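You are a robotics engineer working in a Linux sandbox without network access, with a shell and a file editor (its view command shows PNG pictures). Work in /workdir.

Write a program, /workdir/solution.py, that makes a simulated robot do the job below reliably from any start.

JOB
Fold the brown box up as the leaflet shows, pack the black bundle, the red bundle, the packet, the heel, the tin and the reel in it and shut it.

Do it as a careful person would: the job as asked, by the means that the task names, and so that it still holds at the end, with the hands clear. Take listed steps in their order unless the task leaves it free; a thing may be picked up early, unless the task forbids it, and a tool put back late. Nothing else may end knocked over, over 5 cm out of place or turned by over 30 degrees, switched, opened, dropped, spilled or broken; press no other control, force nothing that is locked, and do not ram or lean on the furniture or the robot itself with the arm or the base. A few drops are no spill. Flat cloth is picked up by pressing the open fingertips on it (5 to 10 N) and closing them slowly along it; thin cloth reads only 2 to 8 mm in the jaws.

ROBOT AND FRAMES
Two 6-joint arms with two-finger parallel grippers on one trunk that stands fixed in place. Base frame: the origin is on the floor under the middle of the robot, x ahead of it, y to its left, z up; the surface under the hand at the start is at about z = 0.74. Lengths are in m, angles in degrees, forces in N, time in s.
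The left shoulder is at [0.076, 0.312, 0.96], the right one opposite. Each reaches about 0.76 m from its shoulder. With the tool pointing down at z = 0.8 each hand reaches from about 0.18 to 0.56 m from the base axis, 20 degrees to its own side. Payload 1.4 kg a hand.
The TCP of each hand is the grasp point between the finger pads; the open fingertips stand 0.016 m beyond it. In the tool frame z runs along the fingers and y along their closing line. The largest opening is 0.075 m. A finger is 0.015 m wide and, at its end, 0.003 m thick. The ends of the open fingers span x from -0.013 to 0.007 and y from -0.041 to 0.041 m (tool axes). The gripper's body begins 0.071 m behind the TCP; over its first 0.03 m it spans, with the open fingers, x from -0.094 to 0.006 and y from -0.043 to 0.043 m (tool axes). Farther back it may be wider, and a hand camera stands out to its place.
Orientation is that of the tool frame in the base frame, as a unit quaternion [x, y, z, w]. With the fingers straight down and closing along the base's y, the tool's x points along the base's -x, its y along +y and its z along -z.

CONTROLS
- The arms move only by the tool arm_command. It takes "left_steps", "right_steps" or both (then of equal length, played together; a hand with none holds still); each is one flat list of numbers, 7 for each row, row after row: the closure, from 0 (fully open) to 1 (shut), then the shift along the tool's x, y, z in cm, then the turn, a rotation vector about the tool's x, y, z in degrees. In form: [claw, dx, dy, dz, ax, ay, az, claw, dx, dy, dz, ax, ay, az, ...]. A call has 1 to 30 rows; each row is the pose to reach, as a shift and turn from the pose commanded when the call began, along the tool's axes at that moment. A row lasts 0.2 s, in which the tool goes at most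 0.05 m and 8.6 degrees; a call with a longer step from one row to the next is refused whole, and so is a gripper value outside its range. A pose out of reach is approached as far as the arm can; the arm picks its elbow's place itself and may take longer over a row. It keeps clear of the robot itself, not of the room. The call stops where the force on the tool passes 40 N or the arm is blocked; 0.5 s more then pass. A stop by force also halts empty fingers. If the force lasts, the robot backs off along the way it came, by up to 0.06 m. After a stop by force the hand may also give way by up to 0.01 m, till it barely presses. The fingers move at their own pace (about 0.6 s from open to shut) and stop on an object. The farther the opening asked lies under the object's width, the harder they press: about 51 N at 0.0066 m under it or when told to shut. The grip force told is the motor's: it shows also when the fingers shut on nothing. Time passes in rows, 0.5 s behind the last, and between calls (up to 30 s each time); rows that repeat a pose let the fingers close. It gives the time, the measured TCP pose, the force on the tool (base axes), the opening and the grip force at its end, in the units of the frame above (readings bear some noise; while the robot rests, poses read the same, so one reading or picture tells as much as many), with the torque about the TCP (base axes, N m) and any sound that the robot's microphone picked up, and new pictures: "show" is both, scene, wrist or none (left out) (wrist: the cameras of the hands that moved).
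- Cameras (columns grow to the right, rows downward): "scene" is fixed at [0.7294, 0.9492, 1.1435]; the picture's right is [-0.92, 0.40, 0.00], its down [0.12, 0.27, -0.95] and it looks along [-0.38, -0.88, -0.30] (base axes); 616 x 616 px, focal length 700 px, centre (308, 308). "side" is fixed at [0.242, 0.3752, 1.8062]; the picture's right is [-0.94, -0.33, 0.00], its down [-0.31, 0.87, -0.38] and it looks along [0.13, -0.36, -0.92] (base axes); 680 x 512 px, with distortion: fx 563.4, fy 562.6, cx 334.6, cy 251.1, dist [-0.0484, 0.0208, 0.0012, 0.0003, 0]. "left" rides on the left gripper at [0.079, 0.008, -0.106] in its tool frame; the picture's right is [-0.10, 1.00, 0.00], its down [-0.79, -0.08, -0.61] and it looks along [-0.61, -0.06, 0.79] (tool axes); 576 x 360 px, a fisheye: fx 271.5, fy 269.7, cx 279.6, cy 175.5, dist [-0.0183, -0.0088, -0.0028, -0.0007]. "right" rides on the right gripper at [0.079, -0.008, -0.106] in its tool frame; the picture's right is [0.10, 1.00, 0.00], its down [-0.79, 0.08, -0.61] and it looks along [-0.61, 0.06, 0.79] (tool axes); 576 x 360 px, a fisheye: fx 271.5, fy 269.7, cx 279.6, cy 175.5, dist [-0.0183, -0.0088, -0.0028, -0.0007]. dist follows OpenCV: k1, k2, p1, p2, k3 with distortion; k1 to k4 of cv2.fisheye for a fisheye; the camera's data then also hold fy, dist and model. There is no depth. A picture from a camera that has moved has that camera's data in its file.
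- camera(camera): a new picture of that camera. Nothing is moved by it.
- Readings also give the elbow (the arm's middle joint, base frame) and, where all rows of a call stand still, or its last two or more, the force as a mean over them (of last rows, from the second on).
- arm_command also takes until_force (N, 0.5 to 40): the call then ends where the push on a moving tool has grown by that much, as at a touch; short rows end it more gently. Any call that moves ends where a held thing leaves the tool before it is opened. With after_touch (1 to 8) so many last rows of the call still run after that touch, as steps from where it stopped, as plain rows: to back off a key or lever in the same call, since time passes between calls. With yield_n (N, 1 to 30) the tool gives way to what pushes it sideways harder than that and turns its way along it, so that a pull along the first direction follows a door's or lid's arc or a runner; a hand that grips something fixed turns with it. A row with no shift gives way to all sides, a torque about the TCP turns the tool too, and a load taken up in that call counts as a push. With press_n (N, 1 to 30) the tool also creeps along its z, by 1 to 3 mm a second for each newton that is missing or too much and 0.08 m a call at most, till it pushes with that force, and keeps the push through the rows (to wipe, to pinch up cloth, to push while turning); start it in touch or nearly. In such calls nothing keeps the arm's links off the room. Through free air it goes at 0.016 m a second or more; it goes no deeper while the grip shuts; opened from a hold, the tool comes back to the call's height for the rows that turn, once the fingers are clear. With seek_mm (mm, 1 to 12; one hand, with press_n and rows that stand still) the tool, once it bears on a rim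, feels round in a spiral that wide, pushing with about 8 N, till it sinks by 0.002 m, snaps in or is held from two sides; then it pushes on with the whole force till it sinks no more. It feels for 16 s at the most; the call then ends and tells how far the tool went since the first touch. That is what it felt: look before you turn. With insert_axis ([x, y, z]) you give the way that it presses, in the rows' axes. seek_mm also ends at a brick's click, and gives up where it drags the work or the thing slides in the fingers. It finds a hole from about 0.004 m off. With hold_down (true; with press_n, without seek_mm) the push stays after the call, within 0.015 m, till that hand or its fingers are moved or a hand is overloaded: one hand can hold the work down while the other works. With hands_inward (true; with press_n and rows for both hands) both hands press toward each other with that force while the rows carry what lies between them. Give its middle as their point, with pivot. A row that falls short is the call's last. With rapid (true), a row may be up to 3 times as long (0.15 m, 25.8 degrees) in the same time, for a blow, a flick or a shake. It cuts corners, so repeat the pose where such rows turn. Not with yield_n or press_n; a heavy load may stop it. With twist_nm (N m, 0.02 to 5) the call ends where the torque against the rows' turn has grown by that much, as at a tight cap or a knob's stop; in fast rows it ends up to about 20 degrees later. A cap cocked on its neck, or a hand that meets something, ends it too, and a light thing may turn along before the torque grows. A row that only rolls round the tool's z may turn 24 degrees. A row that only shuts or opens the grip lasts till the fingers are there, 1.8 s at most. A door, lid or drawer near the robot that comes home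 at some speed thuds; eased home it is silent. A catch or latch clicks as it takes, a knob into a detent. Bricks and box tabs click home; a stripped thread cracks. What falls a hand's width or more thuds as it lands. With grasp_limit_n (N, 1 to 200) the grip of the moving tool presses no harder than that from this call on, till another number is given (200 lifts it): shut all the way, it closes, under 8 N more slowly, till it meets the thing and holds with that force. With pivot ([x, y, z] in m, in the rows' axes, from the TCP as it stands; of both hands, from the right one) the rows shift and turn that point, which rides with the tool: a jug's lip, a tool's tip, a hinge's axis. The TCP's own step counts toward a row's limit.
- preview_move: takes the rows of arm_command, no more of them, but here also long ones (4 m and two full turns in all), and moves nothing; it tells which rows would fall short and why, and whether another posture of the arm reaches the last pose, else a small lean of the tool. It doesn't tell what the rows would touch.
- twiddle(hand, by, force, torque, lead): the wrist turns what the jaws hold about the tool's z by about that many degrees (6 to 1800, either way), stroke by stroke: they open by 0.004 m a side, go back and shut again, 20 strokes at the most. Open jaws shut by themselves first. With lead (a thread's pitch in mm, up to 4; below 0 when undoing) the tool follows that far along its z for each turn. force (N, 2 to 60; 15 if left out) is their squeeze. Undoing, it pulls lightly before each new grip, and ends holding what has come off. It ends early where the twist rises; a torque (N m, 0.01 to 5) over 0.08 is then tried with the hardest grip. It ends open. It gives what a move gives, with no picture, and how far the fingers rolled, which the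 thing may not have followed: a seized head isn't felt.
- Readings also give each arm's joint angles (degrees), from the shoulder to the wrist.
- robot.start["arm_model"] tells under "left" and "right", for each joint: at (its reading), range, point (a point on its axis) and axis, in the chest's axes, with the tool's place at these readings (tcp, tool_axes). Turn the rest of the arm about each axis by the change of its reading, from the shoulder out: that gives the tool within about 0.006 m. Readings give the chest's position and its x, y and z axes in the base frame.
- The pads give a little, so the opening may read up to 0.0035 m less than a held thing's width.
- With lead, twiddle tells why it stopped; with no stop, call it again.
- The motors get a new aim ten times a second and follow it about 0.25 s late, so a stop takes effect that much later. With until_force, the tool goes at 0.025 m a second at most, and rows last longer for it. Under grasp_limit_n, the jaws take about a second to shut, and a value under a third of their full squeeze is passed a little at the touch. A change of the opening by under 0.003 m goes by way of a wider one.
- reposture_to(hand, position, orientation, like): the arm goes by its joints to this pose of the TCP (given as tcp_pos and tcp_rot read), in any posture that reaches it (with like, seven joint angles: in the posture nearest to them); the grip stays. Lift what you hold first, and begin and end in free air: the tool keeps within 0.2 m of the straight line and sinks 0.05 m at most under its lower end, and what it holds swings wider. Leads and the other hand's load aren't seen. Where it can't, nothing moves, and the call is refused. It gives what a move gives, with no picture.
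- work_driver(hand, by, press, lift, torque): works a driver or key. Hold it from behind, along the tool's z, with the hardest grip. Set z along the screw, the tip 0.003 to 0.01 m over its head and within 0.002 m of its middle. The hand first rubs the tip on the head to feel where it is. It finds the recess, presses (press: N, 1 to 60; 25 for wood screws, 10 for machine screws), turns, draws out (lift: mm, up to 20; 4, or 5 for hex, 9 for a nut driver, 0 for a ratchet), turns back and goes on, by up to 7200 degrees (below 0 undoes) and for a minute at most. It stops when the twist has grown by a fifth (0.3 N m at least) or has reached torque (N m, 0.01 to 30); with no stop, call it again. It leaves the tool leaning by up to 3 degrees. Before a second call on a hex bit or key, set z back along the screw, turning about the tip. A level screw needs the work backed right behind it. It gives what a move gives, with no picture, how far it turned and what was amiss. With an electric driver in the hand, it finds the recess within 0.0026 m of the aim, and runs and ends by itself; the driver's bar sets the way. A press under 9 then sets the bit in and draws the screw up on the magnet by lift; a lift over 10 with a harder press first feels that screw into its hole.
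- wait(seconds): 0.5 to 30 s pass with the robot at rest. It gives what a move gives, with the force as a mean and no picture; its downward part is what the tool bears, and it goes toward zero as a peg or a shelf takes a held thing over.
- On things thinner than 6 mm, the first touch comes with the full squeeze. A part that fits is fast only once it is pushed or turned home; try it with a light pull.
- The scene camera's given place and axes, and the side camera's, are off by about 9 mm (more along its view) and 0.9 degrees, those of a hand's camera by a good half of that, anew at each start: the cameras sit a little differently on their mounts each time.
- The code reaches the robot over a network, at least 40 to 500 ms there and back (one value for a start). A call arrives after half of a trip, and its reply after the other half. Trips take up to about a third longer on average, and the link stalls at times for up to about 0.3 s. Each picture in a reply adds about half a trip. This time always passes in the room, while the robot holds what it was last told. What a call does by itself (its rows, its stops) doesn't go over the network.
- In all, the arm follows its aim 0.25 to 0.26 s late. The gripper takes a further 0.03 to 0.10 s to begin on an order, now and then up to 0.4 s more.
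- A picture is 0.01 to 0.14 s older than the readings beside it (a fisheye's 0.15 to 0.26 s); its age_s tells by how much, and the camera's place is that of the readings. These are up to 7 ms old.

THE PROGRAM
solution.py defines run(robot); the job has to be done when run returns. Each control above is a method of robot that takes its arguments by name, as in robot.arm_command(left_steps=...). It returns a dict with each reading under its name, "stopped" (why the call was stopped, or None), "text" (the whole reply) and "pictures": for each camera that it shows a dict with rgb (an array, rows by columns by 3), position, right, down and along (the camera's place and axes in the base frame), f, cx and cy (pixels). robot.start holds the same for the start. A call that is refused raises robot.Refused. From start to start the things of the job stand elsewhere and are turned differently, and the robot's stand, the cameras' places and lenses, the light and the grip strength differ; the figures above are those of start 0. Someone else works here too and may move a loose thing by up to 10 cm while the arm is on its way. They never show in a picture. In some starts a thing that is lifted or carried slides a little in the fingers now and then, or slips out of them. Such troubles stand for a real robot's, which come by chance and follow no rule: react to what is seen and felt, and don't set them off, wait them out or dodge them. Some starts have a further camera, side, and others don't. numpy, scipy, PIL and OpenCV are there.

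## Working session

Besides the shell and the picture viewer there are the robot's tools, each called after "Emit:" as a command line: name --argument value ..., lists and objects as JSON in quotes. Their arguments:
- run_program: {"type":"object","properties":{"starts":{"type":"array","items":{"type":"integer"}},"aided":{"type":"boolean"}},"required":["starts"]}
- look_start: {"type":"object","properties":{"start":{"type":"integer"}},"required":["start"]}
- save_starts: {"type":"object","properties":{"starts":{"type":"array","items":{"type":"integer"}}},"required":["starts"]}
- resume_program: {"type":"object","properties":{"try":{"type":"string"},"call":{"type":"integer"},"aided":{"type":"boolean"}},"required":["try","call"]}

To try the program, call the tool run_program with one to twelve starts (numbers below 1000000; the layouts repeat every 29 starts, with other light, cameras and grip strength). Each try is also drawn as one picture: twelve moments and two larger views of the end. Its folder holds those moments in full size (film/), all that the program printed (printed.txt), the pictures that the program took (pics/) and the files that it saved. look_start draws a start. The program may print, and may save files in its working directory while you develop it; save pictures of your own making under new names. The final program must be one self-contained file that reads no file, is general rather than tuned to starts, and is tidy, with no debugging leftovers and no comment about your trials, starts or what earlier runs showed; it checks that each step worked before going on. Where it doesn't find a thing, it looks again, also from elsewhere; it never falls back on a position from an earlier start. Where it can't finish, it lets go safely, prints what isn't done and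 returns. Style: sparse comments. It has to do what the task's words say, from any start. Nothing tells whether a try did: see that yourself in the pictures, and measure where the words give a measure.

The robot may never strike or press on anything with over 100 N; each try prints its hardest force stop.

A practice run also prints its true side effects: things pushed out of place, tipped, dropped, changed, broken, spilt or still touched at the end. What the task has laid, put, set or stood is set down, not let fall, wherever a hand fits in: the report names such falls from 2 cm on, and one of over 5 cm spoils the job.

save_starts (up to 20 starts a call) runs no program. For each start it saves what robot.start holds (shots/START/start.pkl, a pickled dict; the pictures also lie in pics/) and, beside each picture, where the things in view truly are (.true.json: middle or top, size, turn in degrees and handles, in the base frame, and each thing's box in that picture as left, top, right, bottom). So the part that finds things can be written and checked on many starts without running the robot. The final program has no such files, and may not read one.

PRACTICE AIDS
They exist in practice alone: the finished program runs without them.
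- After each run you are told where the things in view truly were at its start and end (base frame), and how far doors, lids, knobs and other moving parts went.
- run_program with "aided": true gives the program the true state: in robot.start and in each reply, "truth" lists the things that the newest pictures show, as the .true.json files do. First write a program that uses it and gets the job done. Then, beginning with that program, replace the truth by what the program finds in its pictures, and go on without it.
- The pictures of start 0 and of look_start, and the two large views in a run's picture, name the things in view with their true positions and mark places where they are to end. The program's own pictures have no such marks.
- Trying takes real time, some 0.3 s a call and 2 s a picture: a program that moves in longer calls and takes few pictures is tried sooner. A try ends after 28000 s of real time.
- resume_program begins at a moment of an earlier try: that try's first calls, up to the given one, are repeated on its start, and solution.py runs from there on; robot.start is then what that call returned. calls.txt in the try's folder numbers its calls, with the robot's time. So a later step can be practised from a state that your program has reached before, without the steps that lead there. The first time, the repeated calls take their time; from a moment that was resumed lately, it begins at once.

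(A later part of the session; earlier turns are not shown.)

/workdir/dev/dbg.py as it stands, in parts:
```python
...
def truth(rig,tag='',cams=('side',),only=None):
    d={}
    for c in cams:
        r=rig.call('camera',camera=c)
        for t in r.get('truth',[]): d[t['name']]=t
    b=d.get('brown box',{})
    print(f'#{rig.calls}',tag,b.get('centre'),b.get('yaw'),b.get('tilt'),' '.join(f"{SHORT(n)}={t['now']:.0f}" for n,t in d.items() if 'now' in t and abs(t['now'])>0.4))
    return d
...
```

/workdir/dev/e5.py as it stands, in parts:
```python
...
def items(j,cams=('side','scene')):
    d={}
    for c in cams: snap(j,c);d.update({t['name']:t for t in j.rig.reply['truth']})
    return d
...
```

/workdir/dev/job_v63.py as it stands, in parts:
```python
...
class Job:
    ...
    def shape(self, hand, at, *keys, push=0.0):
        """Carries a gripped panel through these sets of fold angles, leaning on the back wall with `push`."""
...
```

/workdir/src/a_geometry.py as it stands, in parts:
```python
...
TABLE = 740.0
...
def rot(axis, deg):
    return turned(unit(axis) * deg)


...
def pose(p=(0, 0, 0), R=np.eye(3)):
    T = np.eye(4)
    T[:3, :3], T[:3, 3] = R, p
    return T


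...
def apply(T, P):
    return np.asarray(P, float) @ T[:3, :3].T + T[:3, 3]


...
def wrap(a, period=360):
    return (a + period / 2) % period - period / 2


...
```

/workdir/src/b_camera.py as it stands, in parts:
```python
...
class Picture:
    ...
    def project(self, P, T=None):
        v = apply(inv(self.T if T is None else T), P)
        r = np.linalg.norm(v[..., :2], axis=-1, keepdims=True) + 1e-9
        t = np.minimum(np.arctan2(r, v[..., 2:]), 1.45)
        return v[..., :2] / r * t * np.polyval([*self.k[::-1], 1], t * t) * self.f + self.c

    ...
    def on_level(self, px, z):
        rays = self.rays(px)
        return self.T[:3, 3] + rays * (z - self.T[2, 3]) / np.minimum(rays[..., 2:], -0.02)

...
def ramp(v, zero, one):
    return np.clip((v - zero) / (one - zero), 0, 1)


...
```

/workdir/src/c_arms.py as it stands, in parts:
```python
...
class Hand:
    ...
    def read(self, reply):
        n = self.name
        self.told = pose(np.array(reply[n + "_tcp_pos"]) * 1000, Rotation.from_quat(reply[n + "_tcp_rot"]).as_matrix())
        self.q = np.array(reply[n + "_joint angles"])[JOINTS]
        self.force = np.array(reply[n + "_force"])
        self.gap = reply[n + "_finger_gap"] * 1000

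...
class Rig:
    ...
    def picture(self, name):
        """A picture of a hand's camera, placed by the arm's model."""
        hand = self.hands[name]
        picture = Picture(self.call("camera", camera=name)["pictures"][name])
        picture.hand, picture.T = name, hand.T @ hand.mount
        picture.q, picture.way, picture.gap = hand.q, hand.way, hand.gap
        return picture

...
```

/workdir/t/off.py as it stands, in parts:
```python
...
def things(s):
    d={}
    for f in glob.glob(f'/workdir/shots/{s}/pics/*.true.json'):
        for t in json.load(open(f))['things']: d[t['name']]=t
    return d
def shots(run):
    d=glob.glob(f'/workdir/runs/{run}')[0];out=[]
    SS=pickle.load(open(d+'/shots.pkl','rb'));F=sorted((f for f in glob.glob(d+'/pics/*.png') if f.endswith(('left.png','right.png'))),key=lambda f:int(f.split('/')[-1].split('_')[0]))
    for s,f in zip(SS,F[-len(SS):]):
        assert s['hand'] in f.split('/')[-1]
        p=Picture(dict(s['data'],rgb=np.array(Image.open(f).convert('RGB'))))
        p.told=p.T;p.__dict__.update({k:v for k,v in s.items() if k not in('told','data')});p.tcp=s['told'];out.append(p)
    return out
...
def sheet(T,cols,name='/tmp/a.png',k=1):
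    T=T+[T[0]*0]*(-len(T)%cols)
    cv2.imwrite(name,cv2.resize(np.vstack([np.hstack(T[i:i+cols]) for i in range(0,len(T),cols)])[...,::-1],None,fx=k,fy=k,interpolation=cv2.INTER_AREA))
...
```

```bash
cd /workdir; cat dev/e5.py; cat t/off.py t/dry.py; cat dev/dbg.py
```

```text
def peek(j,cams=('scene',)):
    B=j.box;A=dict(j.angles);j.sense('',cams);j.box=B;j.true=j.angles;j.angles=A
    for h,H in j.hands.items():
        if H.T[2,3]>900 and abs(H.T[1,3])>250: continue
        print('     ',h,'off',H.tip-apply(H.goal,TIP),rotvec(H.T[:3,:3]@H.goal[:3,:3].T),'F',H.force,'push',H.push)
def ears(j):
    j.hold('left',112,30,15,lean(15,22))
    for w in ('front','back'): j.ear_in('right',w)
    j.let_up('left',60);j.park('left');j.hold('right',112,30,15,lean(15,22));j.sense('',('side','left'))
    for w in ('front','back'): j.ear_in('left',w)
    j.let_up('right',60);j.park('left');j.sense('',('side','scene','left','right'));j.save('c')
def front(j):
    g=j.grip=j.take_wall('right',26,8)
    j.raise_front('left',g);j.pin_wall('right');j.sense('pinned',('side',))
    j.roll_front('left');j.sense('',('side','scene','left'));j.save('e')
def lid(j):
    j.take_front('left');j.let_go('right');j.park('right');j.sense('',('side',))
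    j.back_up('right');j.fold_wing('right',62);j.park('right');j.shift_box('left',355,0);j.let_go('left',40);j.park('left');j.sense('',('side','scene'))
    j.take_front('right');j.shift_box('right',350,12);j.sense('',('side','scene'))
    j.take_edge('left',j.wing_pose,170);j.fold_wing('left',45);j.park('left')
    j.fold_flap('left');j.park('left');j.sense('',('side','scene'))
SLOT={'packet':('left',-25,76,180,90),'reel':('left',40,77,90,None),'black bundle':('left',0,34,180,0),'heel':('right',-28,78,90,0),'tin':('right',34,78,90,None),'red bundle':('right',0,22,180,0)}
def items(j,cams=('side','scene')):
    d={}
    for c in cams: snap(j,c);d.update({t['name']:t for t in j.rig.reply['truth']})
    return d
def pack_one(j,n):
    h,x,y,head,turn=SLOT[n];H=j.hands[h];foot=H.arm.points[0];P0=np.array([0,0,14.5])
    t=items(j,('side','scene',h))[n];c=np.array(t['centre'])*1000;w,_,hh=np.array(t['size'])*1000;R=np.hypot(*(c-foot)[:2])
    if R>475:
        u=unit((c-foot)*[1,1,0]);tilt=np.interp(R,[470,550,610,670,700],[5,22,36,50,56]);z=rot(np.cross(u,Z),tilt)@-Z
        def P(p,z=z): return tool(p,z,np.cross(Z,u)*SIDE[h]*-1)
        top=c*[1,1,0]+Z*(740+hh)+u*5;end=top-u*(R-440)
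        j.travel(h,P(top+Z*20),0,height=130);j.go(h,Step(P(top),pace=5),Step(P(top-Z),push=-4*Z,rows=2));print('  drag',H.tip-top,H.force);j.go(h,Step(P(end-Z),push=-4*Z,pace=12));j.let_up(h,40)
        t=items(j,(h,'side'))[n];print(n,c,'->',t['centre'],t['yaw'],t['tilt']);return False
    az=np.degrees(np.arctan2(*(c-foot)[1::-1]))+180
    def G(z):
        a=az if turn is None else t['yaw']+90+turn
        a=az+(a-az+90)%180-90
        return tool([t['centre'][0]*1000,t['centre'][1]*1000,740+z],-Z,rot(Z,a)@X,P0)
    j.travel(h,G(45),min(75,w+24),height=130);t=items(j,(h,))[n]
    j.go(h,Step(G(45),pace=15),Step(G(2),pace=8),Step(G(0),push=-2*Z,rows=2));z0=H.tip[2]-740
    j.go(h,Step(G(z0+4),rows=2),Step(None,0,rows=6),squeeze=35);zt=H.tip[2]-740-z0
    g=H.gap;S=lambda z:j.at(h,[x,y,z],-Z,rot(Z,head)@X,P0);print(n,'z0',z0,'zt',zt,'gap',g)
    if g<20 or not j.attempt(h,Step(G(60),pace=10)) or H.gap<20: j.go(h,Step(None,70,rows=3));j.let_up(h,60);return False
    j.travel(h,S(zt+25),height=115,pace=10);snap(j,h);j.go(h,Step(S(zt+3),pace=4),Step(S(zt+2),push=-1.5*Z,rows=2))
    print(n,'gap',g,H.gap,j.where(h,P0),H.force)
    j.attempt(h,Step(H.T,rows=1),Step(None,g+10,rows=3),squeeze=200);j.let_up(h,75)
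    t=items(j,(h,)).get(n);print('   ->',t and (apply(inv(j.box),np.array(t['centre'])*1000),t['yaw'],t['tilt']));return True
def pack(j):
    for names in (('packet','black bundle','reel'),('red bundle','tin','heel')):
        for n in names:
            for k in range(4):
                try:
                    if pack_one(j,n): break
                except Stopped: j.let_up(SLOT[n][0],40)
        j.park(SLOT[n][0])
LOAD={'left':0.,'right':0.}
def follow(j,rows=2,gain=0.7,**legs):
    try: j.rig.move(**{h:[Step(T,0,push=d*LOAD[h]+extra,pace=8,rows=rows)] for h,(T,d,most,extra) in legs.items()})
    except Stopped: pass
    out=[]
    for h,(T,d,most,extra) in legs.items():
        H=j.hands[h];short=(apply(T,TIP)-H.tip)@d;out.append(f'{h[0]} load {LOAD[h]:.1f} short {short:.1f} at {j.where(h)}')
        LOAD[h]=np.clip(LOAD[h]+gain*short/H.give(d),0,most)
    print('    ',' | '.join(out))
def on_lid(j,back,lid,most=6,drag=0.,away=0.,lever=45):
    t=back+lid;grip=postures((48,-18,52,180),(90,-10,45,180),(115,-6,44,170),(150,-8,32,110),(180,-5,25,100))
    spot=128.3+np.interp(t,[40,100,130],[87,65,lever]),np.interp(t,[40,100,130],[80,55,45])
    T,n=j.against('left','lid',{'back':back,'lid':lid},spot,*grip(t),away)
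    return T,n,most,np.cross(n,j.box[:3,1])*drag
def front_at(j,x,z,most=6,y=-40,fw=28):
    return j.at('right',[x,y,z],lean(fw,15),Y),j.box[:3,0],most,0*Z
def on_flap(j,lid,flap,most,away=0.):
    T,n=j.against('right','flap',{'back':90,'lid':lid,'flap':min(flap,105)},(306,-35),lean(30,15),Y,away)
    return pose(j.box[:3,0]*max(0,flap-105)*0.5)@T,n,most,0*Z
def look(j,c=('scene','side')):
    B=j.box;A=dict(j.angles);j.sense('',c);j.true=j.angles;j.now=j.box;j.box=B;j.angles=A
def shut(j,first=True):
    if not first: j.take_front('right')
    j.shift_box("right",402,28);j.let_go('right',40);j.sense('',('side','scene'))
    j.travel('right',front_at(j,-92,35)[0],0,height=110)
    b,l=j.angles['back'],j.angles['lid'];T=on_lid(j,b,l,away=12)[0]
    j.travel('left',T@pose(-75*Z),0,height=150);j.go('left',Step(T,pace=12));j.note('behind')
    LOAD.update(left=0.5,right=0.)
    keys=np.array([(b,l,0),(60,l+5,0),(90,max(l+10,33),0),(93,50,0.5),(94,62,1)])
    for k0,k1 in zip(keys[:-1],keys[1:]):
        for k in np.linspace(k0,k1,5)[1:]: follow(j,left=on_lid(j,k[0],k[1],6,k[2]),right=front_at(j,-84,35))
        print(k1);look(j)
    j.sense('',('scene','side'));print('box moved',apply(inv(j.box),j.now[:3,3]))
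    LOAD['right']=0
    follow(j,left=on_lid(j,90,62,6,1),right=front_at(j,-102,45));follow(j,left=on_lid(j,90,62,6,1),right=front_at(j,-104,98));look(j)
    j.sense('',('scene','side'));snap(j,'left','right')
    l0=j.angles['lid'];follow(j,left=on_lid(j,90,63,6,1),right=on_flap(j,l0,70,5,8));l,f=l0,72;B0=j.box
    for k in range(30):
        r=on_flap(j,l,f,7);j.box=B0
        follow(j,left=on_lid(j,90,l+2,10,1+0.8*LOAD['right']),right=r);print(l,f);j.sense('',('scene','side'))
        if apart(B0,j.box)[0]>30: break
        A=j.angles;th=180-A['back']-A['lid']
        if A['flap']>104+max(0,th-20)*0.3: l+=2.5
        else: f=min(f+np.clip(110-A['flap'],4,14),150)
        if th<12 or l>80: break
    snap(j,'left','right');LOAD['right']=0
    follow(j,left=on_lid(j,90,82,10,1.5),right=front_at(j,-95,80));look(j)
    for l in (86,90): follow(j,left=on_lid(j,90,l,10,1.5));look(j)
    j.go('right',Step(front_at(j,-90,105,fw=15)[0],pace=10),Step(front_at(j,-50,100,y=58,fw=8)[0],pace=10))
    for z in (70,55,48,44,42,42):
        follow(j,right=(front_at(j,-50,z,y=58,fw=8)[0],-Z,18,0*Z));look(j)
    j.let_go("left",0,50);j.park('left');j.sense('L off',('scene','side'))
    j.let_up('right',60);j.sense('end',('scene','side','right'));j.park('right');
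    for k in range(3): j.rig.call('wait',seconds=20);j.sense('end',('scene','side'))
def run(robot):
    j=restore(robot,'030*/b');j.rig.reply=robot.start;j.sense('',('side','scene','left','right'))
    ears(j);front(j);lid(j);j.save('h')
    j.shift_box('right',350,0);j.let_go('right',40);j.park('right');j.sense('',('scene','side','left','right'))
    try: pack(j)
    except Failed as e: print(e);j.park('left');j.park('right')
    j.sense('',('scene','side','left','right'));shut(j,False)
import pickle,json,glob,sys
exec(''.join(open(f).read() for f in sorted(glob.glob('/workdir/src/*.py')))+open('/workdir/t/dbg.py').read())
from PIL import Image
from scipy.spatial import cKDTree
def start(s): return pickle.load(open(f'/workdir/shots/{s}/start.pkl','rb'))
ST=start(10);HH={h:Hand(h,ST) for h in HANDS}
def things(s):
    d={}
    for f in glob.glob(f'/workdir/shots/{s}/pics/*.true.json'):
        for t in json.load(open(f))['things']: d[t['name']]=t
    return d
def shots(run):
    d=glob.glob(f'/workdir/runs/{run}')[0];out=[]
    SS=pickle.load(open(d+'/shots.pkl','rb'));F=sorted((f for f in glob.glob(d+'/pics/*.png') if f.endswith(('left.png','right.png'))),key=lambda f:int(f.split('/')[-1].split('_')[0]))
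    for s,f in zip(SS,F[-len(SS):]):
        assert s['hand'] in f.split('/')[-1]
        p=Picture(dict(s['data'],rgb=np.array(Image.open(f).convert('RGB'))))
        p.told=p.T;p.__dict__.update({k:v for k,v in s.items() if k not in('told','data')});p.tcp=s['told'];out.append(p)
    return out
def _grid(lo,hi,d=6):
    return np.stack(np.meshgrid(*[np.linspace(a,b,max(2,int((b-a)/d)+1)) for a,b in zip(lo,hi)]),-1).reshape(-1,3)
def _cyl(a,b,r,d=8):
    u=unit(b-a);v=unit(np.cross(u,[.3,.5,.8]));w=np.cross(u,v);t=np.linspace(0,1,int(np.linalg.norm(b-a)/d)+2);ph=np.linspace(0,2*np.pi,int(6.3*r/d)+4)
    return (a+t[:,None,None]*(b-a)+r*(np.cos(ph)[:,None]*v+np.sin(ph)[:,None]*w)).reshape(-1,3)
_F=[]
for z in np.r_[15,12,np.arange(9,-70,-4)]:
    xl=np.interp(-z,[-15,-9.5,2,22,43,55,60,70],[-3,-8,-17,-30,-50,-75,-94,-94]);t=np.interp(-z,[-15,-12,0,12,20,50,70],[2,3.1,5.3,7.4,10.5,23,25])
    for x in np.linspace(7,xl,max(2,int((7-xl)/4))): _F+=[(x,0,z),(x,t*np.interp(x,[-94,7],[.5,1]),z)]
_F=np.array(_F)
def cloud(h,T,gap,q=None):
    arm=HH[h].arm;q,room=arm.solve(T,q);_,P,A=arm.chain(q)
    F=_F+[0,gap/2,0];F=np.r_[F,F*[1,-1,1]]
    C={'tip':F[F[:,2]>-10],'finger':F[F[:,2]<=-10],'body':np.r_[_grid([-94,-43,-95],[6,43,-71],8),_cyl(np.array([-44,0,-95.]),np.array([-44,0,-205.]),31)],
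       'cam':np.r_[_grid([78,-20,-138],[108,20,-104]),_cyl(np.array([-14,0,-131.]),np.array([80,0,-127.]),5)]}
    C={k:apply(T,v) for k,v in C.items()}
    c=apply(T,[-44,0,-172.]);out=A[4]*np.sign(A[4]@(P[4]-c))
    C['wrist']=np.r_[_cyl(c+out*35,c+out*100,36),_cyl(P[3]-A[3]*35,P[3]+A[3]*35,35),_cyl(P[3],P[2],30,14)]
    return C,q,room
def panel_dist(P,B,angles):
    out={}
    for n,F in frames(angles).items():
        v=apply(inv(B@F),P)-[0,0,MID];O=np.array(PANELS[n][3],float);E=np.roll(O,-1,0)-O
        t=np.clip(((v[:,None,:2]-O)*E).sum(-1)/(E*E).sum(-1),0,1);d=np.linalg.norm(v[:,None,:2]-O-t[...,None]*E,axis=-1).min(1)
        out[n]=np.hypot(np.where(depth_in(O,v)>0,0,d),v[:,2]).min()-MID
    return out
def check(tag,B,angles,near=12,**hands):
    cl={};s=tag
    for h,(T,gap) in hands.items():
        C,q,room=cloud(h,T,gap);cl[h]=np.concatenate(list(C.values()));s+=f' | {h[0].upper()} room {room:.0f}'+(f' q{q.round()}' if room<8 else '')
        for k,P in C.items():
            d=np.linalg.norm(np.maximum(np.abs(P-[40,0,830])-[120,420,30],0),axis=1).min()
            if d<near+8: s+=f' {k}-PLATE {d:.0f}'
            if k!='tip' and P[:,2].min()-740<near: s+=f' {k}-table {P[:,2].min()-740:.0f}'
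            for n,d in panel_dist(P,B,angles).items():
                if d<(near if k!='tip' else 3): s+=f' {k}-{SHORT(n)} {d:.0f}'
    if len(cl)==2: s+=f" | apart {cKDTree(cl['left']).query(cl['right'])[0].min():.0f}"
    print(s);return cl
def overlay(pic,C,angles,k=2,col=(255,0,0),im=None):
    im=cv2.resize(pic.rgb,None,fx=k,fy=k,interpolation=cv2.INTER_CUBIC) if im is None else im
    for n,F in frames(angles).items():
        O=np.array(PANELS[n][3],float);O=np.concatenate([np.linspace(a,b,12) for a,b in zip(O,np.roll(O,-1,0))])
        u=(pic.project(apply(F,np.c_[O,O[:,0]*0+MID]),C)+.5)*k-.5;cv2.polylines(im,[np.int32(u*16)],True,col,1,cv2.LINE_AA,4)
    return im
def sheet(T,cols,name='/tmp/a.png',k=1):
    T=T+[T[0]*0]*(-len(T)%cols)
    cv2.imwrite(name,cv2.resize(np.vstack([np.hstack(T[i:i+cols]) for i in range(0,len(T),cols)])[...,::-1],None,fx=k,fy=k,interpolation=cv2.INTER_AREA))
def old_shots(run):
    S=pickle.load(open(glob.glob(f'/workdir/runs/{run}*/shots.pkl')[0],'rb'));out=[];A=dict.fromkeys(HINGES,0.);B=None
    for i,s in enumerate(S):
        near=[t for u in S if abs(u['call']-s['call'])<=3 and all(apart(u['hands'][h][0],s['hands'][h][0])[0]<1 for h in HANDS) for t in u['truth']]
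        known=set()
        for t in near:
            if 'now' in t: A[KEY(t['name'])]=t['now'];known.add(KEY(t['name']))
            if t['name']=='brown box': b=t;B=pose(np.array(b['centre'])*1000,rot(Z,b['yaw']+90)@rot(Y,-b['tilt']*(b['tilt']>3)))@pose(-1.2*Z);known.add('box')
        if s['C'] is not None:
            p=Picture(s['pic']);p.T=s['C'];p.hand=s['cam'];p.A=dict(A);p.B=B;p.known=known;p.call=s['call'];p.truth={t['name']:t for t in s['truth']};p.gap=s['hands'][p.hand][1];p.tool=s['hands'][p.hand][0];out.append(p)
    return out
def white_of(P):
    c=np.concatenate([np.log(cv2.blur(p.rgb,(3,3))[:230:2,40:-40:2].reshape(-1,3)+3.) for p in P]);t=c[:,::2]-c[:,1:2];t=t[c[:,1]>np.log(60)]
    m=CARD.copy()
    for r in (.16,.1,.06,.04,.04): m=np.median(t[np.linalg.norm(t-m,axis=1)<r],0)
    return m-CARD
def draw_fit(F,i=0,k=2):
    p=F.pictures[i];im=cv2.resize(p.rgb,None,fx=k,fy=k,interpolation=cv2.INTER_CUBIC);im[cv2.resize(p.free,None,fx=k,fy=k)<.5]//=2
    e=F.edges()[i]
    if len(e.index):
        sc=e.score(np.tile([-.7,0,.7],(len(e.index),1))).max(1)
        for px,o,s in zip(e.px,e.outline,sc):
            u=np.int32(((px+.5)*k-.5)*16);cv2.line(im,tuple(map(int,u[0])),tuple(map(int,u[-1])),((0,200,0) if o else (0,80,255)) if s>.35 else ((255,0,0) if o else (255,0,255)),1,cv2.LINE_AA,4)
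    return im
# exec after off.py: kinematic dry run; prints clearances per move
import inspect
class _R:
    class Refused(Exception): pass
    start=ST
_rows=Hand.rows;LOG={};VERB=[1]
def _rows2(self,step):
    out=_rows(self,step);LOG.setdefault(self.name,[]).extend((self.arm.ik(T,self.aim)[0],75*(1-c)) for T,c in out[::-3][::-1]);return out
Hand.rows=_rows2
def _send(self,rows,*a):
    for n in rows[0]:
        H=self.hands[n];H.sent=rows[-1][n][0];H.q=H.aim;H.gap=max(2,75*(1-H.claw))
    if not LOG: return
    best={}
    def low(k,v): best[k]=min(best.get(k,1e9),v)
    for i in range(max(len(v) for v in LOG.values())):
        cl={}
        for n,H in self.hands.items():
            q,gap=LOG[n][min(i,len(LOG[n])-1)] if n in LOG else (H.q,H.gap)
            C,_,room=cloud(n,H.arm.fk(q),gap,q);cl[n]=np.concatenate(list(C.values()))
            if n in LOG:
                m=np.minimum(q-H.arm.low,H.arm.high-q);low(f'{n[0]}room',m.min()+15)
                for k,P in C.items():
                    low(f'{n[0]}{k}-PLATE',np.linalg.norm(np.maximum(np.abs(P-[40,0,830])-[120,420,30],0),axis=1).min()-15)
                    if k not in('tip','finger') or VERB[0]>2: low(f'{n[0]}{k}-table',P[:,2].min()-740-15)
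        low('apart',cKDTree(cl['left']).query(cl['right'])[0].min()-15)
    f=[x.function for x in inspect.stack()[2:7] if x.function not in('go','move','attempt','<module>','<listcomp>')]
    bad=' '.join(f'{k}={v+15 if "room" not in k else v-15:.0f}' for k,v in best.items() if v<25+(VERB[0]>2)*20)
    if bad or VERB[0]>1: print('  ','<'.join(f),list(LOG),bad,*([self.hands[n].q.round() for n in LOG] if VERB[0]>1 else []))
    LOG.clear()
Rig.send=_send
Rig.call=lambda s,*a,**k:None
Rig.picture=lambda s,*a,**k:None
finish=lambda:None

import pickle
np.set_printoptions(precision=1,suppress=True,linewidth=170)
SHORT=lambda n:n.replace('brown box ','').replace('right ','R').replace('left ','L').replace('front ','f').replace('back ','b').replace('lid ','l').replace(' ','')
def truth(rig,tag='',cams=('side',),only=None):
    d={}
    for c in cams:
        r=rig.call('camera',camera=c)
        for t in r.get('truth',[]): d[t['name']]=t
    b=d.get('brown box',{})
    print(f'#{rig.calls}',tag,b.get('centre'),b.get('yaw'),b.get('tilt'),' '.join(f"{SHORT(n)}={t['now']:.0f}" for n,t in d.items() if 'now' in t and abs(t['now'])>0.4))
    return d
def say(rig,h,B,tag=''):
    H=rig.hands[h];print('  ',tag,h,'tip',apply(inv(B),H.tip),'goal',apply(inv(B)@H.goal,TIP),'F',H.force,'dq',H.q-H.aim,'gap %.1f'%H.gap)
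def load_cal(rig,s):
    B,c=pickle.load(open(f'/workdir/dev/cal_{s}.pkl','rb'))
    for h in HANDS: rig.hands[h].mount=c[h][0];rig.hands[h].arm.set_error(c[h][1])
    return B
def angles(r):
    d={t['name']:t for t in r.get('truth',[])};b=d.get('brown box',{})
    return f"{b.get('centre')} {b.get('yaw')} {b.get('tilt')} "+' '.join(f"{SHORT(n)}={t['now']:.1f}" for n,t in d.items() if 'now' in t and abs(t['now'])>0.25)
def crop(pic,H,at,w=30,h=30,k=4):
    u=pic.project(np.asarray(at,float),H.mount).astype(int)
    return cv2.resize(pic.rgb[u[1]-h:u[1]+h,u[0]-w:u[0]+w],None,fx=k,fy=k,interpolation=cv2.INTER_CUBIC)
def sheet(T,cols,name='m.png'):
    T=T+[T[0]*0]*(-len(T)%cols)
    cv2.imwrite(name,np.vstack([np.hstack(T[i:i+cols]) for i in range(0,len(T),cols)])[...,::-1])
def look(rig,h,B):
    H=rig.hands[h];p=rig.picture(h);C,n,m=fit_flat(p,inv(B)@H.T@H.mount,(14,8,5,4,4))
    M=C@inv(H.mount)
    return H.T@inv(M),M,p
def _note(self,tag=''):
    print(f'#{self.rig.calls}',tag,angles(self.rig.reply))
_call=Rig.call
def _heard(self,control,**a):
    r=_call(self,control,**a)
    for l in r['text'].split('\n'):
        if any(w in l for w in ('click','sound','thud','heard','crack','micro')): print('   SOUND',self.calls,l[:150])
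    return r
Rig.call=_heard
def _sense(self,tag='',cams=()):
    d={t['name']:t for t in self.rig.reply.get('truth',[])}
    for c in cams:
        snap(self,c);d.update({t['name']:t for t in self.rig.reply.get('truth',[])})
    self.rig.reply=dict(self.rig.reply,truth=list(d.values()))
    for n,t in d.items():
        if 'now' in t:
            k=n.replace('brown box ','').replace('lid wing','wing');k={'front wall':'front','wall top':'top','inner wall':'inner','back wall':'back','lid flap':'flap'}.get(k,k)
            if k in self.angles: self.angles[k]=t['now']
    b=d.get('brown box')
    if b:
        yaw=b['yaw']+90
        self.box=pose([b['centre'][0]*1000,b['centre'][1]*1000,740],rot(Z,yaw));self.seen={}
        if b['tilt']>3:
            a=[np.array(d[n]['axis'])*s for n,s in (('brown box back wall',-1),('brown box front wall',1)) if n in d]
            R=rot(Z,yaw)@rot(Y,-b['tilt'])
            if a: R=Rot.align_vectors([unit(np.mean(a,0)),R@X],[Y,X])[0].as_matrix()
            self.box=pose(np.array(b['centre'])*1000,R)@pose(-1.5*Z)
    for w in ('left','right'):
        t=d.get(f'brown box {w} lid wing')
        if t and 'brown box lid' not in d and 'brown box back wall' not in d:
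            u=inv(self.box)[:3,:3]@np.array(t['axis'])*SIDE[w];tot=np.degrees(np.arctan2(u[2],u[0]));v=apply(inv(self.box),np.array(t['pivot'])*1000)-[79,0,1.5]-73.7*unit(u)
            self.angles['back']=np.degrees(np.arctan2(v[2],v[0]));self.angles['lid']=tot-self.angles['back'];tag+=' back~%.0f lid~%.0f'%(self.angles['back'],self.angles['lid'])
    if 'brown box lid' in d and 'brown box back wall' not in d:
        v=apply(inv(self.box),np.array(d['brown box lid']['pivot'])*1000)-[79,0,1.5];self.angles['back']=np.degrees(np.arctan2(v[2],v[0]));tag+=' back~%.0f'%self.angles['back']
    self.note(tag)
def _save(self,name):
    r=self.rig.robot;self.rig.robot=None;rep=self.rig.reply;self.rig.reply={k:v for k,v in rep.items() if k!='pictures'}
    pickle.dump((dict(self.__dict__,rig=None,hands=None),dict(self.rig.__dict__,hands=None),{h:(dict(H.__dict__,arm=None),H.arm.__dict__) for h,H in self.hands.items()}),open(name+'.pkl','wb'));self.rig.robot=r
    print('== saved',name,'at call',self.rig.calls)
def restore(robot,path):
    import glob
    a,b,c=pickle.load(open(glob.glob(f'/workdir/runs/{path}.pkl')[0],'rb'))
    j=Job.__new__(Job);j.__dict__=a;j.rig=Rig.__new__(Rig);j.rig.__dict__={'clicks':0,**b};j.rig.robot=robot;j.hands=j.rig.hands={}
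    for h,(u,v) in c.items():
        H=Hand.__new__(Hand);H.__dict__=u;H.arm=Arm.__new__(Arm);H.arm.__dict__=v;j.hands[h]=H
        dq=np.array(robot.start[h+'_joint angles'])[JOINTS]-H.q;told=H.told;H.read(robot.start)
        if np.abs(dq).max()>1.2:
            print('restore mismatch',h,dq,apart(told,H.told));assert np.abs(dq).max()<12
            if np.linalg.norm(H.push)<1: H.sent=H.told@inv(told)@H.sent;H.aim=H.aim+dq
    j.rig.reply=robot.start
    return j
Job.note,Job.sense,Job.save=_note,_sense,_save
_send0=Rig.send
def _send1(self,rows,*a):
    try: _send0(self,rows,*a)
    except Stopped as e:
        print('   STOP',self.calls,list(rows[0]),str(e)[:170],'|',[l[:120] for l in self.reply['text'].split('\n') if 'commanded' in l]);raise
    for n in rows[0]:
        H=self.hands[n];d=apart(H.sent,H.told)
        if np.linalg.norm(H.push)<0.5 and (d[0]>22 or d[1]>6): print('   OFF',self.calls,n,'%.0f mm %.1f deg'%d,H.q,H.force)
Rig.send=_send1

SHOTS=[]
_picture=Rig.picture
def snap(j,*cams):
    for c in cams:
        r=j.rig.call('camera',camera=c)
        H=j.hands.get(c)
        SHOTS.append(dict(cam=c,pic=r['pictures'][c],truth=r.get('truth'),C=None if H is None else H.T@H.mount,hands={h:(H.T,H.gap) for h,H in j.hands.items()},call=j.rig.calls))
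    pickle.dump(SHOTS,open('shots.pkl','wb'))
```

```bash
cd /workdir; cat > /tmp/u.py <<'EOF'
exec(open('/workdir/t/off.py').read())
import json
print(json.dumps(things(0),indent=0)[:200])
for n,t in things(0).items(): print(n,{k:v for k,v in t.items() if k in('centre','size','yaw','top','middle')})
names=['black bundle','red bundle','packet','heel','tin','reel']
T=[]
for s in (0,2,7,11,14,23):
    P=shots(f'073_start{s}')
    for n in names:
        best=None
        for p in P:
            if n in p.truth:
                c=np.array(p.truth[n]['centre'])*1000;u=p.project(c);d=np.linalg.norm(c-p.T[:3,3])
                if 45<u[0]<530 and 45<u[1]<215 and (best is None or d<best[0]): best=(d,p,u)
        if best is None: T.append(np.zeros((180,180,3),np.uint8));continue
        d,p,u=best;u=u.astype(int)
        T.append(cv2.resize(p.rgb[u[1]-45:u[1]+45,u[0]-45:u[0]+45],None,fx=2,fy=2,interpolation=cv2.INTER_CUBIC))
sheet(T,6)
EOF
python3 /tmp/u.py
```

```text
{
"brown box": {
"name": "brown box",
"centre": [
0.304,
0.002,
0.741
],
"size": [
0.213,
0.158,
0.003
],
"yaw": -93.0,
"tilt": 0,
"foot_top_z": [
0.74,
0.743
],
"box": [
-13,
40,
71,
148
]
},
"black 
brown box {'centre': [0.304, 0.002, 0.741], 'size': [0.213, 0.158, 0.003], 'yaw': -93.0}
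black bundle {'centre': [0.366, 0.256, 0.75], 'size': [0.036, 0.107, 0.02], 'yaw': 17.0}
brown box inside {'top': [0.306, 0.002, 0.743], 'size': [0.186, 0.121], 'yaw': -93.0}
red bundle {'centre': [0.257, -0.262, 0.75], 'size': [0.036, 0.107, 0.02], 'yaw': -96.0}
packet {'centre': [0.507, 0.242, 0.751], 'size': [0.058, 0.04, 0.022], 'yaw': 58.0}
heel {'centre': [0.569, -0.205, 0.751], 'size': [0.05, 0.052, 0.022], 'yaw': -49.0}
tin {'centre': [0.361, -0.246, 0.75], 'size': [0.048, 0.048, 0.02], 'yaw': -85.0}
reel {'centre': [0.651, 0.275, 0.755], 'size': [0.035, 0.035, 0.03], 'yaw': 37.0}
brown box right side {'centre': [0.298, -0.129, 0.741]}
brown box right front ear {'centre': [0.193, -0.124, 0.741]}
brown box right back ear {'centre': [0.401, -0.134, 0.741]}
brown box front wall {'centre': [0.201, 0.007, 0.741]}
brown box back wall {'centre': [0.408, -0.003, 0.741]}
brown box wall top {'centre': [0.173, 0.008, 0.741]}
brown box right lid wing {'centre': [0.504, -0.129, 0.741]}
brown box inner wall {'centre': [0.145, 0.009, 0.741]}
```

View /tmp/a.png

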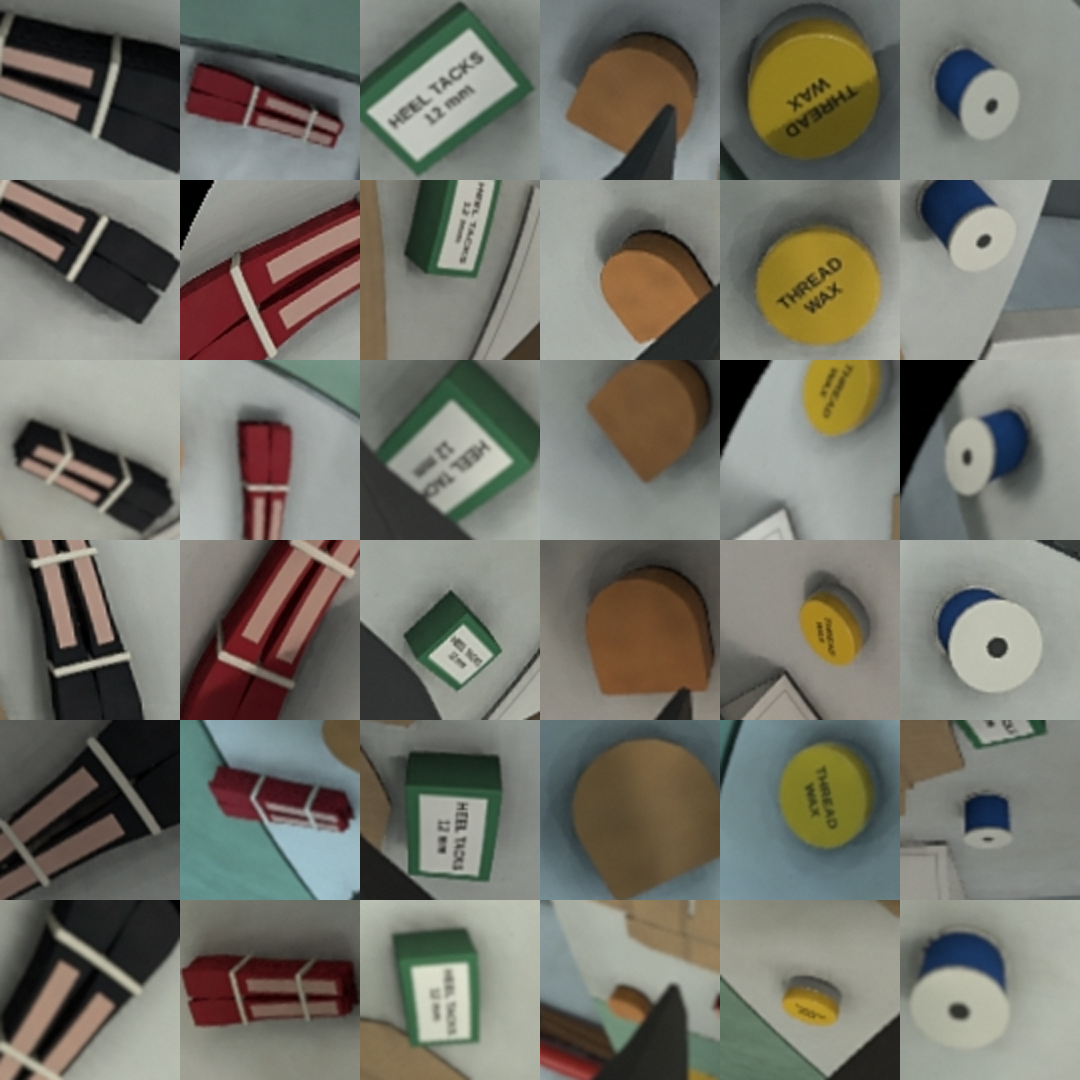

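```bash
cd /workdir; cat > src/f_things.py <<'EOF'


# ---- seeing the things to pack

def oblong(length, width):
    return np.array([(1, 1), (1, -1), (-1, -1), (-1, 1)]) * [length / 2, width / 2]


def arc(radius, first=0, last=340):
    a = np.radians(np.arange(first, last + 1, 20))
    return radius * np.c_[np.cos(a), np.sin(a)]


class Thing:
    """A thing's look: hue, its spread and the least saturation; the outline and heights of the coloured part; a white
    patch on top; the turn after which it looks the same. It is gripped across its y, where it is `width` wide."""

    def __init__(self, name, colour, outline, heights, width, period, patch=None):
        self.name, self.colour, self.width, self.period, self.height = name, colour, width, period, heights[-1]
        self.body = np.array([(*p, z) for p in outline for z in heights[:2]])
        self.patch = None if patch is None else np.array([(*p, self.height) for p in patch])
        self.radius = np.linalg.norm(outline, axis=1).max()

    def mask(self, picture):
        """From 0 to 1, how much each pixel has this thing's colour."""
        red, blue = picture.tint[..., 0], picture.tint[..., 1]
        saturation = np.hypot(red, blue)
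        if self.colour is None:
            around = np.percentile(picture.light[::4, ::4][picture.free[::4, ::4] > 0], 75)
            return ramp(around - picture.light, 0.65, 0.95) * ramp(saturation, 0.45, 0.35)
        hue, spread, least = self.colour
        stray = np.abs(wrap(np.degrees(np.arctan2(blue, red)) - hue))
        return ramp(stray, spread + 3, spread - 3) * ramp(saturation, least - 0.06, least + 0.06)

    def drawn(self, picture, T, corner, size):
        """The pixels of a window that the coloured part covers when the thing stands at T."""
        image = np.zeros((2 * size[1], 2 * size[0]), np.uint8)
        for points, value in ((self.body, 255), (self.patch, 0)):
            if points is not None:
                px = 2 * (picture.project(apply(T, points)) - corner) + 0.5
                cv2.fillConvexPoly(image, cv2.convexHull(np.int32(px * 16)), value, cv2.LINE_8, 4)
        return cv2.resize(image, tuple(size), interpolation=cv2.INTER_AREA) / np.float32(255)

    def fit(self, picture, mask, place, level):
        """Slides and turns the thing over its colour: its pose, how well the two overlap, how many pixels show."""
        reach = picture.project(np.c_[arc(self.radius + 35) + place, np.full(18, level + self.height / 2)])
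        corner = np.maximum(reach.min(0), 0).astype(int)
        size = np.minimum(reach.max(0), mask.shape[::-1]).astype(int) - corner
        if size.min() < 6:
            return None, 0, 0
        window = np.s_[corner[1]:corner[1] + size[1], corner[0]:corner[0] + size[0]]
        free = picture.free[window]
        colour = mask[window] * free
        vote = 2.4 * colour - free

        def standing(v):
            return pose([*v[:2], level], rot(Z, v[2]))

        def score(v):
            return (self.drawn(picture, standing(v), corner, size) * vote).sum()

        best = []
        for yaw in np.arange(0, max(self.period, 1), 45):
            v = np.array([*place, yaw], float)
            now = score(v)
            for step in (8, 4, 2, 1, 0.5):
                moves = step * np.diag([1, 1, 57 / self.radius])[:3 if self.period else 2]
                for _ in range(6):
                    value, move = max(((score(v + m), m) for m in (*moves, *-moves)), key=lambda pair: pair[0])
                    if value <= now:
                        break
                    now, v = value, v + move
                if best and step == 4 and now < 0.8 * max(best)[0]:
                    break
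            best.append((now, *v))
        T = standing(max(best)[1:])
        drawn = self.drawn(picture, T, corner, size)
        near = cv2.dilate(drawn, np.ones((int(size.min() / 5) | 1,) * 2))
        shown = (drawn * free).sum()
        overlap = (drawn * colour).sum() / (shown + ((near - drawn) * colour).sum() + 1)
        return T, overlap, shown * ramp(shown / (drawn.sum() + 1), 0.3, 1)

    def find(self, picture, allowed, level=TABLE):
        """Where the thing may be in a picture: pose, overlap and pixels for each blob of its colour and size."""
        mask = self.mask(picture)
        blobs = cv2.morphologyEx(np.uint8(mask * picture.free > 0.5), cv2.MORPH_CLOSE, np.ones((7, 7)))
        count, _, stats, middles = cv2.connectedComponentsWithStats(blobs)
        out = []
        for area, middle in zip(stats[1:, 4], middles[1:]):
            p = picture.on_level(middle, level + 0.7 * self.height)
            usual = (self.radius * picture.f[0] / np.linalg.norm(p - picture.T[:3, 3])) ** 2
            if area > 30 and 0.2 < area / usual < 7 and allowed(p):
                out.append(self.fit(picture, mask, p[:2], level))
        return [found for found in out if found[1] > 0.3]


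THINGS = {thing.name: thing for thing in (
    Thing("black bundle", None, oblong(106, 34), (1, 18), 31.5, 180, oblong(44, 22)),
    Thing("red bundle", (8, 25, 0.5), oblong(106, 34), (1, 18), 31.5, 180, oblong(44, 22)),
    Thing("packet", (-148, 28, 0.36), oblong(58, 40), (0, 22), 40, 180, oblong(47, 27)),
    Thing("heel", (-50, 14, 0.44), np.r_[arc(25, -90, 90) + [1, 0], [(-26, 22), (-26, -22)]], (0, 22), 48, 360),
    Thing("tin", (-78, 14, 0.55), arc(24), (12, 20), 46, 0),
    Thing("reel", (137, 28, 0.42), arc(16), (2, 28, 30), 33, 0, arc(17.5)))}
EOF
cat > /tmp/w.py <<'EOF'
exec(open('/workdir/t/off.py').read())
import time
cal=pickle.load(open('/workdir/t/cal073.pkl','rb'))
print(type(cal),list(cal)[:3],type(cal[0]),[type(v) for v in cal[0]])
EOF
python3 /tmp/w.py; ls /tmp/*.py; cat /tmp/s.py 2>/dev/null | head -50
```

```text
<class 'dict'> [0, 2, 7] <class 'tuple'> [<class 'numpy.ndarray'>, <class 'dict'>]
/tmp/h.py
/tmp/lay.py
/tmp/m.py
/tmp/mos.py
/tmp/s.py
/tmp/t.py
/tmp/t1.py
/tmp/t2.py
/tmp/u.py
/tmp/v.py
/tmp/w.py
exec(open('/workdir/dev/off.py').read())
d=things(10)
for n in ITEMS: print(d[n])
for s in range(29):
    d=things(s);B=box_of(d);o=f'{s:2d} box {B[0,3]:.0f},{B[1,3]:.0f},{d["brown box"]["yaw"]+90:.0f} |'
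    for n in ITEMS:
        if n not in d: o+=f' {n[:3]} ?';continue
        c=np.array(d[n]['centre'])*1000;r=np.hypot(c[0]-60,abs(c[1])-300)
        o+=f' {n[:3]} {c[0]:.0f},{c[1]:.0f} r{r:.0f}'+('*' if r>490 else ' ')
    print(o)
```

```bash
cd /workdir; cat /tmp/t1.py | head -40; python3 - <<'EOF'
import pickle
cal=pickle.load(open('/workdir/t/cal073.pkl','rb'))
print({k:[getattr(x,'shape',x) for x in v] for k,v in cal[0][1].items()})
EOF
```

```text
import numpy as np, cv2, pickle
from scipy.spatial.transform import Rotation as Rot, Slerp
np.set_printoptions(precision=4, suppress=True, linewidth=160)
def rot(axis, deg):
    a=np.asarray(axis,float); return Rot.from_rotvec(a/np.linalg.norm(a)*np.radians(deg)).as_matrix()
X,Y,Z=np.eye(3)
DOWN=np.diag([-1.,1,-1])
def pose(p,R):
    T=np.eye(4);T[:3,:3]=R;T[:3,3]=p;return T
def interp(A,B,t):
    rv=Rot.from_matrix(A[:3,:3].T@B[:3,:3]).as_rotvec()
    return pose(A[:3,3]*(1-t)+B[:3,3]*t, A[:3,:3]@Rot.from_rotvec(rv*t).as_matrix())
def dist(A,B):
    return np.linalg.norm(A[:3,3]-B[:3,3]), np.degrees(Rot.from_matrix(A[:3,:3].T@B[:3,:3]).magnitude())
class Bot:
    def __init__(s,robot):
        s.r=robot; s.last=robot.start; s.log=[]
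        s.cmd={h:s.meas(h) for h in ('left','right')}
        s.claw={h:float(np.clip(1-s.last[h+'_finger_gap']/0.075,0,1)) for h in ('left','right')}
    def meas(s,h):
        return pose(s.last[h+'_tcp_pos'],Rot.from_quat(s.last[h+'_tcp_rot']).as_matrix())
    def path(s,h,wps,step=0.04,ang=8,claw=None):
        out=[];cur=s.cmd[h];c0=s.claw[h]
        for w in wps:
            T,c=w if isinstance(w,tuple) else (w,c0 if claw is None else claw)
            d,a=dist(cur,T);n=max(1,int(np.ceil(max(d/step,a/ang))))
            out+=[(interp(cur,T,(i+1)/n),c) for i in range(n)]
            cur=T;c0=c
        return out
    def play(s,paths,**kw):
        n=max(len(p) for p in paths.values())
        for h in paths: paths[h]=paths[h]+[paths[h][-1]]*(n-len(paths[h]))
        for i in range(0,n,30):
            args={}
            for h,p in paths.items():
                rows=[];inv=np.linalg.inv(s.cmd[h])
                for T,c in p[i:i+30]:
                    D=inv@T
                    rows+=[float(c)]+list(map(float,D[:3,3]*100))+list(map(float,np.degrees(Rot.from_matrix(D[:3,:3]).as_rotvec())))
                args[h+'_steps']=rows
{'left': [(4, 4), (27,), (2,)], 'right': [(4, 4), (27,), (2,)]}
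```

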